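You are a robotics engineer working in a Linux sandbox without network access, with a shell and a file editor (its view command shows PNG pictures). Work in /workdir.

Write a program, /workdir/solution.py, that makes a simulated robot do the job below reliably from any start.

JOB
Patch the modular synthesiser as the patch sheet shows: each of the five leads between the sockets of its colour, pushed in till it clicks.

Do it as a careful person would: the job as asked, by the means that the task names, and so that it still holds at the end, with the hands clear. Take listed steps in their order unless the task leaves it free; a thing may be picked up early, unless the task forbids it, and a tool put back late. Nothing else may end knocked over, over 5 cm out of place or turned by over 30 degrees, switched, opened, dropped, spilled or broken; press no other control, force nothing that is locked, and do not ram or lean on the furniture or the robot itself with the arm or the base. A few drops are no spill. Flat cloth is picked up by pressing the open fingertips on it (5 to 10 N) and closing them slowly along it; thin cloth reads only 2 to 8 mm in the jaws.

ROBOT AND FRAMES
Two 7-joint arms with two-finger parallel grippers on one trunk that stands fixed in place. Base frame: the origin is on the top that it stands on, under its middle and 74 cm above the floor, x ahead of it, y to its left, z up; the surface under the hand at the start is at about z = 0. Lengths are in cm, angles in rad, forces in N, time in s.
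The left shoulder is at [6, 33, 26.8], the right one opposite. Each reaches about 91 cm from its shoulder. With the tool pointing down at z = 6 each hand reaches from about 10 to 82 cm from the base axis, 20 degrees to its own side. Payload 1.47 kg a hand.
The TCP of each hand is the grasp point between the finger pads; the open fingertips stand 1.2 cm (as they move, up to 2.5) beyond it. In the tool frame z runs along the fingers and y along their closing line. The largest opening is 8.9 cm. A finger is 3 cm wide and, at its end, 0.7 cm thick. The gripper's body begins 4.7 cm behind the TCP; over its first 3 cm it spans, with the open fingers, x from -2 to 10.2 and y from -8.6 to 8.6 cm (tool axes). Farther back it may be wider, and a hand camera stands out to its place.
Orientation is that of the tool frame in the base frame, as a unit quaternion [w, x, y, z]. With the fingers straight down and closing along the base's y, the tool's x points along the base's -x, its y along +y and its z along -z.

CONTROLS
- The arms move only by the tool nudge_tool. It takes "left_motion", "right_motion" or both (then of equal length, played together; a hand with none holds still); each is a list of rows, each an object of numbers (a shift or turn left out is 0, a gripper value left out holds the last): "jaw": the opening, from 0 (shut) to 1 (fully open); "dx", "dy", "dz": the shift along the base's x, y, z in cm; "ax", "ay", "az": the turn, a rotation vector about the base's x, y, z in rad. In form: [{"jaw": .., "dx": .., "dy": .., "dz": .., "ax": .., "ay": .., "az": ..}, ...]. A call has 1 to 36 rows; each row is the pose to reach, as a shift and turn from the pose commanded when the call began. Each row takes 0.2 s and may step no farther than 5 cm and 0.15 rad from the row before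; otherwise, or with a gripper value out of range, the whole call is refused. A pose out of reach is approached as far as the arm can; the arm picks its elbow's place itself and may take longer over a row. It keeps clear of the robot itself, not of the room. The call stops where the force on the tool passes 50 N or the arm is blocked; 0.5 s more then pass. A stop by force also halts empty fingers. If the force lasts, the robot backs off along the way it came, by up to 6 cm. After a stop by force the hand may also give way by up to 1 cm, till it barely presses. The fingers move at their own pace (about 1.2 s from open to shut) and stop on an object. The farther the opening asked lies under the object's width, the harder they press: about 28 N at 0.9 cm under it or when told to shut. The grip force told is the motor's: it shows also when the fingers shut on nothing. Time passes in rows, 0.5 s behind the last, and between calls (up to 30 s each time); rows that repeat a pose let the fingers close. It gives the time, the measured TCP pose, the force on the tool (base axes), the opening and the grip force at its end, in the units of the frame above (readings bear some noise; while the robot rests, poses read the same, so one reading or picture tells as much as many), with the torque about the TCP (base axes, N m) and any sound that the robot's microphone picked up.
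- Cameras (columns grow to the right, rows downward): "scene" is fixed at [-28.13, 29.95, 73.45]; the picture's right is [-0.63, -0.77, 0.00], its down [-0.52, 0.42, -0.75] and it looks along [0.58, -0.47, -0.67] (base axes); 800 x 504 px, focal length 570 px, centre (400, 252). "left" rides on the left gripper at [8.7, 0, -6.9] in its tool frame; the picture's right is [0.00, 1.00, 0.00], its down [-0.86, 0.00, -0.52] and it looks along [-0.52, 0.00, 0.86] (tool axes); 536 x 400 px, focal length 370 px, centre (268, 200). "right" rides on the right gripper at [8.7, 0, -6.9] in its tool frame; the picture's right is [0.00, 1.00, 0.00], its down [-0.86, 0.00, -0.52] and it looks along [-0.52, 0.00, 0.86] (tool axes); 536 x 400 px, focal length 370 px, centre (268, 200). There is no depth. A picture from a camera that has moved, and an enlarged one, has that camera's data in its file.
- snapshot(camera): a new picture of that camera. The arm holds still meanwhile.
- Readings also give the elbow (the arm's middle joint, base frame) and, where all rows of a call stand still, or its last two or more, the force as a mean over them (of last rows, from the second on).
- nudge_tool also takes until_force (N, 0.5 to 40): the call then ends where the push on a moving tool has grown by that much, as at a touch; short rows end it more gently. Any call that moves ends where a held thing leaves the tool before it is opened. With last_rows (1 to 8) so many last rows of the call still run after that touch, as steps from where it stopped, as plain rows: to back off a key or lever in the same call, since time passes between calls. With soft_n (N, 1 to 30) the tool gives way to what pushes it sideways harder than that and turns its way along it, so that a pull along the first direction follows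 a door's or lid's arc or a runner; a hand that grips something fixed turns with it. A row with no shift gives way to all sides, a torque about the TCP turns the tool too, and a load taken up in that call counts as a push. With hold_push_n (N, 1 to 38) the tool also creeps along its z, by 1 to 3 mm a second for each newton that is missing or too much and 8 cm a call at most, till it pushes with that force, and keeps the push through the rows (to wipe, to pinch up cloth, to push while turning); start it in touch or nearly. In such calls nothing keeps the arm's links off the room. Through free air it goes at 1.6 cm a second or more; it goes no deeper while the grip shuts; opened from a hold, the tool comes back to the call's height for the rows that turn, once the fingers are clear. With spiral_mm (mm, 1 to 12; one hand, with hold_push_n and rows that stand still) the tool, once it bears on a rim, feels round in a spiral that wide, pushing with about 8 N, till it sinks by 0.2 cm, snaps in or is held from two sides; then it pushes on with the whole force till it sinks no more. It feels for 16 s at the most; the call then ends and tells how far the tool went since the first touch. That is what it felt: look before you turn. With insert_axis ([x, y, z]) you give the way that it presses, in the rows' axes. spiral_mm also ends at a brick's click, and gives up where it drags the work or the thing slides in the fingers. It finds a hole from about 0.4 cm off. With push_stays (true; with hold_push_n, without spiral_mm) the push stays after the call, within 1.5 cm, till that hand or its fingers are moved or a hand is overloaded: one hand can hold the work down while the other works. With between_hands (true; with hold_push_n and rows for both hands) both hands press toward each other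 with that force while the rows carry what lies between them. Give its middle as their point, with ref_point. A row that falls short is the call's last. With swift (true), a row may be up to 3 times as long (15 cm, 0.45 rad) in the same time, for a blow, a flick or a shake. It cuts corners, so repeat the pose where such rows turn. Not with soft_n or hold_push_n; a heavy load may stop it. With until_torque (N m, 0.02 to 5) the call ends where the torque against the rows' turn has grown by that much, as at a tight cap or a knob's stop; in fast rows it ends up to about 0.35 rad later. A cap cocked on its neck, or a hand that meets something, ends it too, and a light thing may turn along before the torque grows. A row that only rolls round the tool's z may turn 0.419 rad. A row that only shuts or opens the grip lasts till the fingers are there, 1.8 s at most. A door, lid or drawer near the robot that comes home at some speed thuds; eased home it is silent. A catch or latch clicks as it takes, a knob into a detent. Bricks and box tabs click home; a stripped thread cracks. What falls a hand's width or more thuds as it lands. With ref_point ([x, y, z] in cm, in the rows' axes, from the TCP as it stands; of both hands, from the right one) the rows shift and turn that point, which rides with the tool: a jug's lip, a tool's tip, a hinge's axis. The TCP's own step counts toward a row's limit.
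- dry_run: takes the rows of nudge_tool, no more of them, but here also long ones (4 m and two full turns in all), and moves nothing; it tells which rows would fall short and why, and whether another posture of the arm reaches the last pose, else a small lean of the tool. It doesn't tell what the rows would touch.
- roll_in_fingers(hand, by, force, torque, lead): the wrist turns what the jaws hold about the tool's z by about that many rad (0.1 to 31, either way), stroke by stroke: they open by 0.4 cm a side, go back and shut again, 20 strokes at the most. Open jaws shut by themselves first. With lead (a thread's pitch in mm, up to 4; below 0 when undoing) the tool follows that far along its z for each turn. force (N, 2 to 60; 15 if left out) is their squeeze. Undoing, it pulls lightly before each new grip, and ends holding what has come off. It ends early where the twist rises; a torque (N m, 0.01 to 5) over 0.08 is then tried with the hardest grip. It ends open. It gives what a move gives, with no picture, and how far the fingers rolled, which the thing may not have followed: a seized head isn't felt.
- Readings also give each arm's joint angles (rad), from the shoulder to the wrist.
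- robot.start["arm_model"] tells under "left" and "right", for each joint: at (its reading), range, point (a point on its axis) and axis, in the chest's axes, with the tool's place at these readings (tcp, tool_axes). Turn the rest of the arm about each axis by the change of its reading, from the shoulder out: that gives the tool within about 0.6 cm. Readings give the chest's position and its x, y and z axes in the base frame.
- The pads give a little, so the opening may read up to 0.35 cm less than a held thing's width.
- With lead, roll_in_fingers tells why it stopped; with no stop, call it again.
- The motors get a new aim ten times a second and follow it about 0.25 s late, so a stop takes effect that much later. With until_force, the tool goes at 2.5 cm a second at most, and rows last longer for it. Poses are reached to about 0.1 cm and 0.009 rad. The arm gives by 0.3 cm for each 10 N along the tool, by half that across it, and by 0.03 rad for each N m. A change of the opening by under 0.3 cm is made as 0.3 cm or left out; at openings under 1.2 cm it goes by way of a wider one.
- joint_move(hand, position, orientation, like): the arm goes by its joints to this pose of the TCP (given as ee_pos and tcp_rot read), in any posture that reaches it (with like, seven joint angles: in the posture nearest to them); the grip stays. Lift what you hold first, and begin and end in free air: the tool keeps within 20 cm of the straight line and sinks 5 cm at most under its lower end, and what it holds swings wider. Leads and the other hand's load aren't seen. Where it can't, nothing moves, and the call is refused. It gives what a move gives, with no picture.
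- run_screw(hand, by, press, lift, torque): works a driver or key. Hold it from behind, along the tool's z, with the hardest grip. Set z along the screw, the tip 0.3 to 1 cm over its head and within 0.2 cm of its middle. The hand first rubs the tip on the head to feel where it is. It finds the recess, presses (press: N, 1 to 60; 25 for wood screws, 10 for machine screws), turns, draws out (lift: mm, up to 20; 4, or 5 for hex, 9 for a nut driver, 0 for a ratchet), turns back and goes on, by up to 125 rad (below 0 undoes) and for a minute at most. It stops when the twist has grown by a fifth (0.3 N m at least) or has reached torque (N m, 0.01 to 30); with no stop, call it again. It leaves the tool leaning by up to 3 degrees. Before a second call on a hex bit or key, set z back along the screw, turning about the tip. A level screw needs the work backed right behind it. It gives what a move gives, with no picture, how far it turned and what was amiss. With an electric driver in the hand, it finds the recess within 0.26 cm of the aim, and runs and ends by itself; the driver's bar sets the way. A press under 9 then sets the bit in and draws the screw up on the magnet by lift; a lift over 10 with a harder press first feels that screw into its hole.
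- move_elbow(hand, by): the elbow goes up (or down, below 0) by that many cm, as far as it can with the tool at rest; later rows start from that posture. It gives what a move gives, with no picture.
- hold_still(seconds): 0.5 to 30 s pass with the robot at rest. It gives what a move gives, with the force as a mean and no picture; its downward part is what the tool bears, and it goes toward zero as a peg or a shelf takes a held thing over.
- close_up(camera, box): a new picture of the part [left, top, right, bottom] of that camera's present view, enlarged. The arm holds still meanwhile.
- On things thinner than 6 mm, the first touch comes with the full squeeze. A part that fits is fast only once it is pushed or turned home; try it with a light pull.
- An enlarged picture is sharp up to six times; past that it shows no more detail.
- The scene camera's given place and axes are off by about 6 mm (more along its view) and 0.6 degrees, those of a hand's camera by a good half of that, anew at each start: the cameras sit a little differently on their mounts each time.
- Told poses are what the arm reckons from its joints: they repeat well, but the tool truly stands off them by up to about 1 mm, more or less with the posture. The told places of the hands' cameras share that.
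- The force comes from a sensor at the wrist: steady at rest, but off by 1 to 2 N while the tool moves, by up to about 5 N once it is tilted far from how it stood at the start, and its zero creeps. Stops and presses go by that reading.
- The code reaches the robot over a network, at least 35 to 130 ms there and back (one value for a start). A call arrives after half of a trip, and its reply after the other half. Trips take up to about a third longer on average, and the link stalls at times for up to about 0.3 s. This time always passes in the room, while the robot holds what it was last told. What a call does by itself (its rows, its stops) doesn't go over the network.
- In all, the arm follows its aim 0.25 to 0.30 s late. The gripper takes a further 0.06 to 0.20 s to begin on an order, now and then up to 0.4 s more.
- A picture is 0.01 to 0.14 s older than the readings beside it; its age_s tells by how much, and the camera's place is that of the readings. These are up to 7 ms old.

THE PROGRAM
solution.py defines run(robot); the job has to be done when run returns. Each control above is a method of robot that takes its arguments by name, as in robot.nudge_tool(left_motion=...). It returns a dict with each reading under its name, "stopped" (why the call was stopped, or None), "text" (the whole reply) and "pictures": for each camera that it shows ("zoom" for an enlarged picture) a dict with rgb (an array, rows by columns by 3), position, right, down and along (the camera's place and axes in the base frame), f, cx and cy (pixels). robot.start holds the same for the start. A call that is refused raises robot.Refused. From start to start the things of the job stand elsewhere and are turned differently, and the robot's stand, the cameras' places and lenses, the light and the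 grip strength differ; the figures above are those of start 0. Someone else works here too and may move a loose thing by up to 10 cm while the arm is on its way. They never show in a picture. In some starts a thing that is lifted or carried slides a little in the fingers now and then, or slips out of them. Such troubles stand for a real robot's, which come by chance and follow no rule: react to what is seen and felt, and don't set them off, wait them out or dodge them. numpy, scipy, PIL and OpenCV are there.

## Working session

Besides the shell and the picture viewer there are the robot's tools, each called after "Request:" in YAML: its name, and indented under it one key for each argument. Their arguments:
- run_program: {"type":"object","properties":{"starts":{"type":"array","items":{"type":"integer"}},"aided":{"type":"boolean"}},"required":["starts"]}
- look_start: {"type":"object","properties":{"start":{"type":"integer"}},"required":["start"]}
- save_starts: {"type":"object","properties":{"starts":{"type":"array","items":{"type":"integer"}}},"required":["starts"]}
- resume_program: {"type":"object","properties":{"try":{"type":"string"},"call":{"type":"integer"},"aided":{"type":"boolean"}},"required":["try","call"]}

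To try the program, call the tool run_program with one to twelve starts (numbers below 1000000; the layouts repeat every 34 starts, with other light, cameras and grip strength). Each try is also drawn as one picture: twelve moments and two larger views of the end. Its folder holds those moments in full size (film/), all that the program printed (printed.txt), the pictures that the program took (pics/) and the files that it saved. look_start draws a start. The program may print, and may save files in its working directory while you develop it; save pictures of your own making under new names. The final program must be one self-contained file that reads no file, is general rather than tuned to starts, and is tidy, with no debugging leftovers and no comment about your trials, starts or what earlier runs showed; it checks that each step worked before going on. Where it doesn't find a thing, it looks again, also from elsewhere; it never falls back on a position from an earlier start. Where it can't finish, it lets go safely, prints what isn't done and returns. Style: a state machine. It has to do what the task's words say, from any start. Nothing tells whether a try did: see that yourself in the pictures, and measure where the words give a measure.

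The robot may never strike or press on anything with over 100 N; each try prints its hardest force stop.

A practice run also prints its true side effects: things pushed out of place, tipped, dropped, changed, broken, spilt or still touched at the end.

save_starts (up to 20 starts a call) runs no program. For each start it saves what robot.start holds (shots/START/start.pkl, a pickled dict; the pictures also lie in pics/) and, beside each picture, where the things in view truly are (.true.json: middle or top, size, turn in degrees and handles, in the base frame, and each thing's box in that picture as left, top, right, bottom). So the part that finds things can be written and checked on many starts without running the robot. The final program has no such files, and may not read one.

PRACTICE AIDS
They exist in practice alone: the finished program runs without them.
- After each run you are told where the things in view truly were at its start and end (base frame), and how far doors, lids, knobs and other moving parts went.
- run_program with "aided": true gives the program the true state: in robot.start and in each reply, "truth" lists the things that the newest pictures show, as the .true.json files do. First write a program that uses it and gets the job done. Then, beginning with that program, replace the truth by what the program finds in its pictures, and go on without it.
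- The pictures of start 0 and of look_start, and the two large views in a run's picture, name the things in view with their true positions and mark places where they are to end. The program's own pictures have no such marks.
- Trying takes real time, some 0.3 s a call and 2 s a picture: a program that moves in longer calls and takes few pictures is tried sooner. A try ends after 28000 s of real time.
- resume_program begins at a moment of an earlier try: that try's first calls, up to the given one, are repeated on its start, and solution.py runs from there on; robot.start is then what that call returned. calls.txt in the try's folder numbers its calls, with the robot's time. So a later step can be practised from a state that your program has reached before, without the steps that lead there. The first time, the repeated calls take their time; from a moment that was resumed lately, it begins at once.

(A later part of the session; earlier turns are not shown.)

```bash
cd /workdir && wc -l src/*.py && tail -30 runs/023_start1/log.txt | cut -c1-220
```

```text
  222 src/a_geom.py
  303 src/b_motion.py
   71 src/c_view.py
  107 src/d_synth.py
   53 src/e_sheet.py
  296 src/f_plug.py
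  161 src/g_eyes.py
  275 src/h_plan.py
  496 src/j_job.py
 1984 total
   down{'until_force': 5} [" much as was asked; the commanded pose now lies on the row's line, as far along as the tool got"] [ 26.58  -1.81   9.1  269.82  14.87   0.1 ] [ 0.6 -0.5  0. ] depth 0.02 t371.3
   spiral10 ['the left tool went since the first touch: [0.03, 0.28, -0.89]', ' it sank and bears again, or is held from two sides; the commanded pose is now the measured one'] [ 26.61  -1.56   8.21 269.59  15.35   0.63]
   down{'until_force': 26} ['heard: snap', " much as was asked; the commanded pose now lies on the row's line, as far along as the tool got"] [ 26.6   -1.61   7.68 269.66  15.77   0.7 ] [0.7 0.5 0.7] depth 1.43 t380.8
   up ['heard: pop'] [ 26.59  -1.51  10.65 269.78  15.03   0.44] [ 0.5 -0.3 -0.5] depth -1.53 t382.6
     plug [26.5, -0.8, 8.7] 2 in hand [-0.18  0.08  2.07]
TRIAL (0, 0) (3, 0)
   down{'until_force': 5, 'soft_n': 1} [" much as was asked; the commanded pose now lies on the row's line, as far along as the tool got"] [ 26.58  -1.33   8.66 269.66  12.42   0.12] [0.7 0.1 0.4] depth 0.48 t386.9
   spiral10 ['the left tool went since the first touch: [-0.07, -0.2, -0.45]'] [ 26.52  -1.55   8.13 269.63  12.75  -0.37] [ 3.4 -2.3  9.6] depth 1.01 t404.1
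   down{'until_force': 26, 'soft_n': 3} ['heard: snap', " much as was asked; the commanded pose now lies on the row's line, as far along as the tool got"] [ 26.52  -1.62   7.66 269.47  14.54  -0.34] [0.6 0.1 0.5] depth 1
   up ['heard: pop'] [ 26.51  -1.64  10.67 269.47  14.54  -0.34] [ 0.7  0.  -0.1] depth -1.55 t409.5
     plug [26.5, -0.9, 8.7] 1 in hand [-0.22  0.03  2.09]
TRIAL (0, 0) (-4, 0)
   down{'until_force': 5, 'soft_n': 1} [" much as was asked; the commanded pose now lies on the row's line, as far along as the tool got"] [ 26.59  -1.89   8.84 269.94  18.88  -0.15] [ 0.3 -1.   0.2] depth 0.23 t412.9
   spiral10 ['the left tool went since the first touch: [0.04, 0.04, -0.31]', ' it sank and bears again, or is held from two sides; the commanded pose is now the measured one'] [ 26.59  -1.91   8.26 267.61  19.02   1.06]
   down{'until_force': 26, 'soft_n': 3} [" much as was asked; the commanded pose now lies on the row's line, as far along as the tool got"] [ 26.63  -2.04   8.19 267.43  21.33   1.8 ] [0.7 0.3 0.9] depth 0.83 t426.7
   up [] [ 26.64  -2.02  11.2  267.43  21.33   1.8 ] [ 1.1 -0.5 -0.4] depth -2.18 t428.5
     plug [26.6, -1.1, 9.4] 6 in hand [-0.2   0.02  2.01]
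TRIAL (0, 0) (-4, 0)
   down{'until_force': 5} [" much as was asked; the commanded pose now lies on the row's line, as far along as the tool got"] [ 26.56  -1.91   8.63 269.92  19.04   0.01] [0.7 0.  1. ] depth 0.43 t433.0
   spiral10 ['the left tool went since the first touch: [0.05, 0.01, -0.31]', ' it sank and bears again, or is held from two sides; the commanded pose is now the measured one'] [ 26.6   -1.91   8.21 267.87  19.28   0.94]
   down{'until_force': 26} [" much as was asked; the commanded pose now lies on the row's line, as far along as the tool got"] [ 26.61  -1.94   8.18 267.75  19.61   1.13] [0.8 0.7 1.1] depth 0.87 t445.9
   up [] [ 26.6   -1.92  11.19 267.8   19.38   0.87] [ 0.7 -0.3 -0.2] depth -2.13 t447.7
     plug [26.6, -1.0, 9.3] 4 in hand [-0.24  0.    2.09]
TRIAL (0, 0) (7, 0)
   down{'until_force': 5, 'soft_n': 1} [" much as was asked; the commanded pose now lies on the row's line, as far along as the tool got"] [ 26.59  -1.11   8.75 269.76   8.11   0.02] [ 0.  -0.5  0.4] depth 0.41 t452.0
   spiral10 ['the left tool went since the first touch: [0.05, -0.04, -0.24]'] [ 26.64  -1.18   8.43 269.3    8.43   0.7 ] [-12.9  -1.8   9. ] depth 0.73 t469.2
   down{'until_force': 26, 'soft_n': 3} [" much as was asked; the commanded pose now lies on the row's line, as far along as the tool got"] [ 26.96  -1.33   8.36 268.72  10.49   5.98] [ 0.3 -1.  -0.3] depth 0.77 t472.5
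   up [] [ 26.93  -1.34  11.38 268.7   10.41   6.22] [ 0.7 -0.4 -0.6] depth -2.25 t474.4
     plug [26.7, -0.7, 9.4] 7 in hand [-0.27  0.02  2.08]
real 529.2007775306702
```

```bash
cd /workdir && cat src/j_job.py
```

```text
# ------------------------------------------------------------------ the job

MOST_STEPS, MOST_TROUBLES, MOST_TRIES = 140, 25, 9


class State(enum.Enum):
    SURVEY = enum.auto()
    SEARCH = enum.auto()
    CHOOSE = enum.auto()
    CLEAR = enum.auto()
    PICK = enum.auto()
    CATCH = enum.auto()
    INSERT_FIRST = enum.auto()
    TAKE = enum.auto()
    INSERT_SECOND = enum.auto()
    VERIFY = enum.auto()
    RECOVER = enum.auto()
    UNPLUG = enum.auto()
    PUT_BACK = enum.auto()
    FINISH = enum.auto()
    DONE = enum.auto()


class Job:
    """The state machine.  Each state is the method of its name, and gives the next state."""

    def __init__(self, robot):
        self.room = Room()
        self.arms = Arms(robot, self.room)
        self.eyes = Eyes(self.arms, self.room)
        self.plan = Planner(self.arms, self.room)
        self.state = State.SURVEY
        self.steps = self.troubles = 0
        self.tries = dict.fromkeys(COLOURS, 0)
        self.patch, self.surveyed = None, set()
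        self.seated = {}
        self.lying = {colour: [] for colour in COLOURS}
        self.piles = set()
        # The lead in work: who holds and who inserts, and where its plugs sit in their hands.
        self.colour = self.ends = self.target = self.pinched = self.held = None
        self.holder, self.inserter = self.holders = HANDS
        self.setbacks = 0

    def run(self):
        while self.state is not State.DONE:
            self.step()

    def step(self):
        self.steps += 1
        if self.steps > MOST_STEPS or self.troubles > MOST_TROUBLES:
            self.state = State.FINISH
        try:
            self.state = getattr(self, self.state.name.lower())()
        except Trouble as trouble:
            print(f"{self.state.name}: {trouble}")
            self.troubles += 1
            self.setbacks += 1
            self.state = State.RECOVER

    def missing(self):
        """The leads that are not in yet, those with the shortest span first."""
        spans = {c: np.linalg.norm(np.subtract(*SOCKETS[ends])) for c, ends in self.patch.items()}
        return sorted((c for c, ends in self.patch.items() if any(i not in self.seated for i in ends)),
                      key=spans.get)

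    def ends_for(self, holder, colour):
        """A lead's sockets in the order in which they are filled."""
        return sorted(self.patch[colour], key=lambda i: (i not in self.seated, SIDE[holder] * SOCKETS[i][1]))

    # Finding things.

    def survey(self):
        """Find the synthesiser, read the sheet and note where the plugs lie."""
        arms = self.arms
        if self.steps == 1:
            arms.move({h: shifted(arms.pose[h], (-8 * (arms.pose[h][0] > 25), 0, 7)) for h in HANDS})
        for hand in HANDS:
            arms.go_home(hand)
        hand = HANDS[self.troubles % 2 - 1]
        self.eyes.find_synth(hand)
        self.patch = self.patch or self.eyes.read_patch(hand)
        for hand in (hand, OTHER[hand]):
            if hand not in self.surveyed:
                self.eyes.calibrate(hand)
                self.scan(hand)
                self.surveyed.add(hand)
            arms.go_home(hand)
        return State.CHOOSE

    def search(self):
        """Look over the table again for leads that are not where they were."""
        self.relocate(self.holder)
        for hand in (self.holder, self.inserter):
            if not all(self.lying[colour] for colour in self.missing()):
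                self.scan(hand, thorough=True)
            self.arms.go_home(hand)
        for colour in self.missing():
            self.tries[colour] += 3 * (not self.lying[colour])
        return State.CHOOSE

    def relocate(self, hand):
        """Find the synthesiser anew from above.  Gives the picture."""
        self.arms.go_home(OTHER[hand])
        for view in self.eyes.panel_views(hand):
            if self.eyes.place_synth(view, 0.3, self.seated):
                return view
        return self.eyes.find_synth(hand)

    def scan(self, hand, thorough=False):
        """Note the plugs that lie on one hand's side."""
        for count, view in enumerate(self.eyes.table_views(hand), 1):
            self.note(view)
            counts = [len(self.lying[colour]) for colour in self.missing()]
            if count >= 2 and 1 not in counts and not (thorough and 0 in counts):
                break

    def note(self, view):
        found = {colour: self.eyes.lying_plugs(view, colour)[:2] for colour in self.missing()}
        self.piles |= tangles(view, found)
        for colour, plugs in found.items():
            for plug in self.lying[colour]:
                if all(np.linalg.norm(plug.front - new.front) > 2.5 for new in plugs):
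                    plugs.append(plug)
            self.lying[colour] = plugs[:2]

    def choose(self):
        """Decide on the next lead, the plug to take and the hand that takes it."""
        todo = [colour for colour in self.missing() if self.tries[colour] < MOST_TRIES]
        if not todo or "pop" in self.arms.sounds:
            return State.VERIFY
        seen = [colour for colour in todo if self.lying[colour]]
        if not seen:
            return State.SEARCH
        self.colour = min(seen, key=lambda c: sum((upper, c) in self.piles for upper in seen) + self.tries[c] // 3)
        self.tries[self.colour] += 1
        self.setbacks = 0
        plugs = self.lying[self.colour]
        pinched = Plug((-FINGER_HALF - 0.15, 0, FINGER_REACH - 0.5), (1, 0, 0))
        self.holders = [h for h in HANDS
                        if first(self.plan.catches(h, self.ends_for(h, self.colour), self.seated, pinched))]
        for state, hands, grip in ((State.PICK, self.holders, self.plan.pinch), (State.CLEAR, HANDS, self.plan.clamp)):
            options = []
            for hand, plug in itertools.product(hands, plugs):
                option = None if state is State.PICK and plug.neighbours & set(todo) else grip(hand, plug)
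                if option:
                    options.append((option[0] + abs(plug.front[1] - 33 * SIDE[hand]) / 40, hand, plug, *option[1:]))
            if options:
                _, self.holder, *self.target = min(options, key=lambda option: option[0])
                self.inserter, self.ends = OTHER[self.holder], self.ends_for(self.holder, self.colour)
                return state
        self.lying[self.colour] = []
        raise Trouble(f"the {self.colour} lead is out of reach")

    # Taking a lead from the table.

    def seize(self, grip_of, jaw, width):
        """Close the holder's fingers on the chosen plug.  Gives the plug in its frame, or None."""
        arms, hand, (plug, angles, posture) = self.arms, self.holder, self.target
        arms.go_home(self.inserter)
        arms.grip(hand, LOOK_JAW)
        self.swing(hand, posture)
        above = arms.pose[hand]
        self.lying[self.colour].remove(plug)
        seen, like = self.eyes.refine_lying(hand, self.colour, plug)
        if seen is not None:
            arms.move({hand: table_approach(grip_of(seen, *angles), 0)[1]}, rest=1)
            seen, like = self.eyes.refine_lying(hand, self.colour, seen, [like])
        if seen is None:
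            arms.move({hand: above}, OPENING, rest=3)
            self.note(self.eyes.look(hand))
            return None
        self.lying[self.colour] = []
        grip = grip_of(seen, *angles)
        arms.grip(hand, jaw)
        if arms.move({hand: shifted(grip, 1.2 * UP)}, step=1.0, until_force=4):
            raise Trouble("something is in the way of the plug")
        if arms.move({hand: grip}, step=0.15, until_force=3):
            arms.move({hand: shifted(arms.pose[hand], 0.1 * UP)})
        arms.grip(hand, 0)
        self.expect_width(hand, width)
        return between_pads(seen.in_tool(arms.pose[hand]))

    def swing(self, hand, posture, floor=0.0, cord=NO_CORD):
        """Bring an arm to a posture, with its tool above `floor` and clear of the points of a cord."""
        self.room.cord = cord
        try:
            if not self.arms.swing(hand, posture, floor):
                raise Trouble(f"the {hand} hand has no clear way")
        finally:
            self.room.cord = NO_CORD

    def holds(self, hand, radius):
        return -0.2 < self.arms.width[hand] - 2 * radius < 0.15

    def expect_width(self, hand, radius):
        if not self.holds(hand, radius):
            raise Trouble(f"the {hand} hand does not hold the {self.colour} plug")

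    def draw(self, hand, poses):
        """Move a hand that holds a lead, but do not pull hard on it."""
        for pose in poses:
            stops = []
            while self.arms.move({hand: pose}, step=1.5, until_force=4.5):
                stops.append(self.arms.pose[hand][:3])
                if len(stops) > 6 or len(stops) > 1 and np.linalg.norm(stops[-1] - stops[-2]) < 1.5:
                    raise Trouble(f"the {self.colour} lead is caught")

    def others(self):
        return [plug for colour in self.missing() for plug in self.lying[colour]]

    def set_down(self, hand, held, steps):
        """Lay a held plug on the table and leave it there."""
        arms = self.arms
        self.draw(hand, steps[:-1])
        arms.move({hand: steps[-1]}, step=0.3, until_force=3)
        self.expect_width(hand, BARREL_RADIUS)
        laid = held.in_base(arms.pose[hand])
        self.lying[self.colour] = [Plug(np.r_[laid.front[:2], BARREL_RADIUS], heading(azimuth_of(laid.axis)))]
        arms.grip(hand, BARREL_JAW)
        arms.leave(hand, [shifted(arms.pose[hand], 12 * UP)])

    def clear(self):
        """Move a plug to where its pin can be pinched."""
        others = [plug for plug in self.others() if plug is not self.target[0]]
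        # The lead's other plug follows along its cord.
        others += [Plug(plug.along(10), plug.axis) for plug in self.lying[self.colour] if plug in others]
        held = self.seize(side_grip, BARREL_JAW, BARREL_RADIUS)
        if held is not None:
            self.set_down(self.holder, held, self.plan.clearing(self.holder, held, self.holders, others))
        return State.CHOOSE

    def pick(self):
        """The holder pinches a plug's pin and lifts the lead off the table."""
        arms, hand = self.arms, self.holder
        pinched = self.seize(pin_grip, PIN_JAW, PIN_RADIUS)
        if pinched is None:
            return State.CHOOSE
        down = arms.pose[hand]
        try:
            self.draw(hand, [shifted(down, 5.5 * UP)])
            self.draw(hand, [self.plan.lift(hand)])
        except Trouble:
            if self.holds(hand, PIN_RADIUS):
                arms.move({hand: shifted(down, 1.0 * UP)}, step=1.5, until_force=6)
            raise
        self.pinched = pinched
        return State.CATCH

    # Plugging a lead in.

    def catch(self):
        """The inserter takes the plug that hangs free."""
        arms, hand = self.arms, self.inserter
        plan = first(self.plan.catches(self.holder, self.ends, self.seated, self.pinched))
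        if plan is None:
            raise Trouble("there is no place to catch the plug")
        hang, azimuth, postures = plan
        self.swing(self.holder, postures[self.holder], min(LIFT_Z, arms.pose[self.holder][2]) - 3)
        arms.grip(hand, LOOK_JAW)
        self.swing(hand, postures[hand], cord=hanging_cord(hang))
        for wait in (1, 4, 6):
            arms.call("hold_still", seconds=wait)
            self.expect_width(self.holder, PIN_RADIUS)
            plug = self.hanging_plug(hanging_from(hang), azimuth)
            if plug is not None:
                self.grasp(plug, barrel_grip(plug, azimuth, CATCH_SLANT))
                return State.INSERT_FIRST
        raise Trouble(f"the {self.colour} plug does not hang still in view")

    def hanging_plug(self, plug, azimuth):
        """Look at the hanging plug from two sides and from close by.  Gives None if the pictures disagree."""
        seen = ()
        for looks, doubt in ((slice(0, 2), (2.2, 2.2, 0.8)), (slice(2, 3), (0.2, 0.2, 0.2))):
            poses = catch_approach(barrel_grip(plug, azimuth, CATCH_SLANT))[looks]
            plug, seen = self.eyes.plug_in_air(self.inserter, self.colour, plug, poses, doubt, seen)
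            if plug is None:
                break
        return plug

    def grasp(self, plug, grip):
        arms, hand = self.arms, self.inserter
        arms.grip(hand, CATCH_JAW)
        if arms.move({hand: grip}, step=1.0, until_force=4):
            raise Trouble("something is in the way of the plug")
        held = between_pads(plug.in_tool(arms.pose[hand]))
        arms.grip(hand, 0)
        self.expect_width(hand, BARREL_RADIUS)
        self.held = held

    def insert_first(self):
        arms, socket = self.arms, self.ends[0]
        for steps, postures in self.plan.carries(self.holder, socket, self.held, self.seated, arms.q):
            if first(self.plan.takes(self.holder, self.ends, self.seated, self.pinched, postures)):
                break
        else:
            raise Trouble("there is no way to the socket")
        for step in steps[:2]:
            arms.move(step, step=2.5)
            self.expect_width(self.holder, PIN_RADIUS)
        self.insert(socket, {self.holder: steps[2][self.holder]})
        return State.TAKE

    def take(self):
        """The inserter takes the second plug over from the holder."""
        arms, holder, hand = self.arms, self.holder, self.inserter
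        plan = first(self.plan.takes(holder, self.ends, self.seated, self.pinched, arms.q))
        if plan is None:
            raise Trouble("there is no place to hand the plug over")
        offer, angles, posture = plan
        arms.move({holder: offer}, step=2.5)
        plug = self.pinched.in_base(arms.pose[holder])
        self.swing(hand, posture, cord=np.array([self.plan.socket(self.ends[0], z) for z in range(4, 20, 2)]
                                                + [plug.along(-d) for d in (0, 2, 4)]))
        arms.grip(hand, LOOK_JAW)
        self.expect_width(holder, PIN_RADIUS)
        plug, _ = self.eyes.plug_in_air(hand, self.colour, plug, take_approach(barrel_grip(plug, *angles))[1:3],
                                        (0.35, 0.35, 0.35))
        if plug is None:
            raise Trouble(f"the {self.colour} plug is not to be seen")
        *_, near, grip = take_approach(barrel_grip(plug, *angles))
        arms.move({hand: near})
        self.grasp(plug, grip)
        self.pinched = None
        arms.grip(holder, PIN_JAW)
        arms.move({holder: backed(arms.pose[holder], x=3, z=-3)}, step=1.5)
        arms.go_home(holder)
        return State.INSERT_SECOND

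    def insert_second(self):
        arms, hand = self.arms, self.inserter
        poses = self.plan.second(hand, self.ends, self.held, self.seated, arms.q)
        if poses is None:
            raise Trouble("there is no way to the socket")
        for pose in poses[:2]:
            arms.move({hand: pose}, step=2.0)
        self.insert(self.ends[1], {})
        return State.CHOOSE

    def insert(self, socket, escort):
        """Push the held plug home from above its socket, and leave it."""
        arms, hand = self.arms, self.inserter
        self.expect_width(hand, BARREL_RADIUS)
        view = self.eyes.look(hand)
        if not self.eyes.follow_synth(view, self.seated):
            self.eyes.place_synth(view, 0.3, self.seated)
            raise Trouble("the synthesiser has moved")
        mouth = self.aim(socket, escort)
        if not self.push(mouth):
            raise Trouble(f"the {self.colour} plug does not click in")
        self.seated[socket], self.held, self.setbacks = self.colour, None, 0
        self.room.cord_height = 20.0
        arms.grip(hand, BARREL_JAW)
        arms.leave(hand, retreat(arms.pose[hand]))

    def aim(self, socket, escort):
        """Find where the pin's tip is, by a touch on the panel and a look.  Gives the socket's mouth."""
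        arms, hand = self.arms, self.inserter
        azimuth = arms.pose[hand][3]

        def tip_at(point):
            return upright(self.held, point + PIN_LENGTH * UP, azimuth)

        spot = self.room.synth.to_base(SOCKETS[socket] - (1.4, 0), PANEL_Z)
        if arms.move({hand: tip_at(spot + 1.2 * UP), **escort}, step=1.5, until_force=5):
            arms.move({hand: shifted(arms.pose[hand], 0.3 * UP)})
        if not arms.move({hand: tip_at(spot - 1.0 * UP)}, step=0.1, until_force=3):
            raise Trouble("the pin does not meet the panel")
        touch = arms.pose[hand]
        arms.move({hand: shifted(touch, self.plan.socket(socket, 0.8) - spot)}, step=0.6, rest=1)
        held, view = self.eyes.held_plug(hand, self.colour, self.held, PANEL_Z + arms.pose[hand][2] - touch[2])
        if held.score < 0.5 or not 0 < slant_of(held) < 38:
            self.held = None
            raise Trouble(f"the {self.colour} plug sits badly in the fingers")
        self.held = held
        mouth = self.eyes.socket_place(view, socket)
        arms.move({hand: tip_at(mouth + 0.25 * UP)}, step=0.3, until_force=3)
        self.expect_width(hand, BARREL_RADIUS)
        return mouth

    def push(self, mouth):
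        """Feel for the socket gently and, once the pin is in, push till it clicks.  Tells whether it did."""
        arms, hand = self.arms, self.inserter
        arms.sounds.discard("snap")
        arms.press(hand, 10, 4)
        for attempt in range(3):
            plug = self.held.in_base(arms.pose[hand])
            if "snap" in arms.sounds or plug.along(PIN_LENGTH)[2] > PANEL_Z - 0.65:
                break
            if attempt or lowest_corner(arms.pose[hand]) < plug.front[2] + 0.05:
                # The plug stands in the socket by itself, and can be taken anew.
                arms.grip(hand, 1.9)
                standing = Plug(np.r_[mouth[:2], max(plug.front[2], PANEL_Z + 0.55)], -UP)
                arms.move({hand: barrel_grip(standing, arms.pose[hand][3], TAKE_SLANT)}, step=0.5, until_force=5)
                self.held = between_pads(standing.in_tool(arms.pose[hand]))
                arms.grip(hand, 0)
            arms.press(hand, 27, 1)
        return "snap" in arms.sounds

    # Checking and putting things right.

    def verify(self):
        """See from above that no plug has come out again."""
        self.arms.sounds.clear()
        empty = self.eyes.free_sockets(self.relocate(self.inserter), self.seated)
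        for socket in empty:
            self.colour = self.seated.pop(socket)
        if empty:
            self.ends = self.ends_for(self.holder, self.colour)
            raise Trouble(f"the {self.colour} lead has come out")
        return State.CHOOSE if any(self.tries[c] < MOST_TRIES for c in self.missing()) else State.FINISH

    def withdraw(self, hand):
        """Open a hand and take it out of the way."""
        arms = self.arms
        if not arms.at_home(hand):
            arms.grip(hand, max(BARREL_JAW, arms.width[hand]))
            arms.leave(hand, retreat(arms.pose[hand]))
            arms.go_home(hand)

    def recover(self):
        """Take the empty hands out of the way, and go on from what the others still hold."""
        arms = self.arms
        arms.call("hold_still", seconds=1)
        started = self.ends is not None and [socket in self.seated for socket in self.ends] == [True, False]
        if not self.holds(self.inserter, BARREL_RADIUS) or self.setbacks > 6:
            self.held = None
        if not self.holds(self.holder, PIN_RADIUS) or self.setbacks > 6:
            self.pinched = None
        if self.held and not started and self.pinched and self.setbacks % 3 == 0:
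            self.held = None
        if self.held:
            arms.leave(self.inserter, [shifted(arms.pose[self.inserter], 4 * UP)])
        else:
            self.withdraw(self.inserter)
        if self.pinched:
            return State.TAKE if started else State.INSERT_FIRST if self.held else State.CATCH
        self.withdraw(self.holder)
        if self.held:
            return State.INSERT_SECOND if started else State.PUT_BACK
        if len(self.surveyed) < 2:
            return State.SURVEY
        return State.UNPLUG if started and self.setbacks < 10 else State.SEARCH

    def unplug(self):
        """Pull out the one seated plug of a lead whose other plug is loose."""
        arms, socket = self.arms, self.ends[0]
        self.relocate(self.inserter)
        held, taken = held_at(CATCH_SLANT), set(self.seated) - {socket}
        mate = self.plan.socket(socket) + (0, SIDE[self.holder], 0)
        for hand, azimuth in itertools.product((self.inserter, self.holder),
                                               self.plan.azimuths(socket, held, mate, taken)):
            grip, near, above = self.plan.descent(socket, held, azimuth, (0,))
            if first(arms.stances(hand, above, arms.home, [near, grip, shifted(grip, 30 * UP)], BARREL_JAW)):
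                break
        else:
            raise Trouble("there is no way to the plug")
        self.holder, self.inserter = OTHER[hand], hand
        arms.go_home(self.holder)
        arms.grip(hand, CATCH_JAW)
        if not arms.travel(hand, above, [near, grip, shifted(grip, 30 * UP)], BARREL_JAW):
            raise Trouble("there is no way to the plug")
        arms.move({hand: near}, step=1.5)
        self.grasp(Plug(self.plan.socket(socket), -UP), grip)
        arms.move({hand: shifted(grip, 2.5 * UP)}, step=0.5)
        arms.sounds.discard("pop")
        del self.seated[socket]
        return State.PUT_BACK

    def put_back(self):
        """Lay the lead that hangs from the inserter on the table, to begin anew with it."""
        arms, hand = self.arms, self.inserter
        self.draw(hand, [self.plan.lift(hand, straight=True)])
        posture, steps = self.plan.laying(hand, self.held, self.others())
        self.swing(hand, posture, LIFT_Z - 4)
        self.set_down(hand, self.held, steps)
        self.held = None
        self.lying[self.colour] = []
        self.holder, self.inserter = hand, OTHER[hand]
        return State.SEARCH

    def finish(self):
        """Take both hands clear and tell what is not done."""
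        for hand in (self.inserter, self.holder):
            try:
                self.withdraw(hand)
            except Trouble as trouble:
                print(trouble)
        missing = self.missing() if self.patch else COLOURS
        print("Not patched: " + ", ".join(missing) if missing else "All five leads are patched.")
        return State.DONE


def run(robot):
    Job(robot).run()
```

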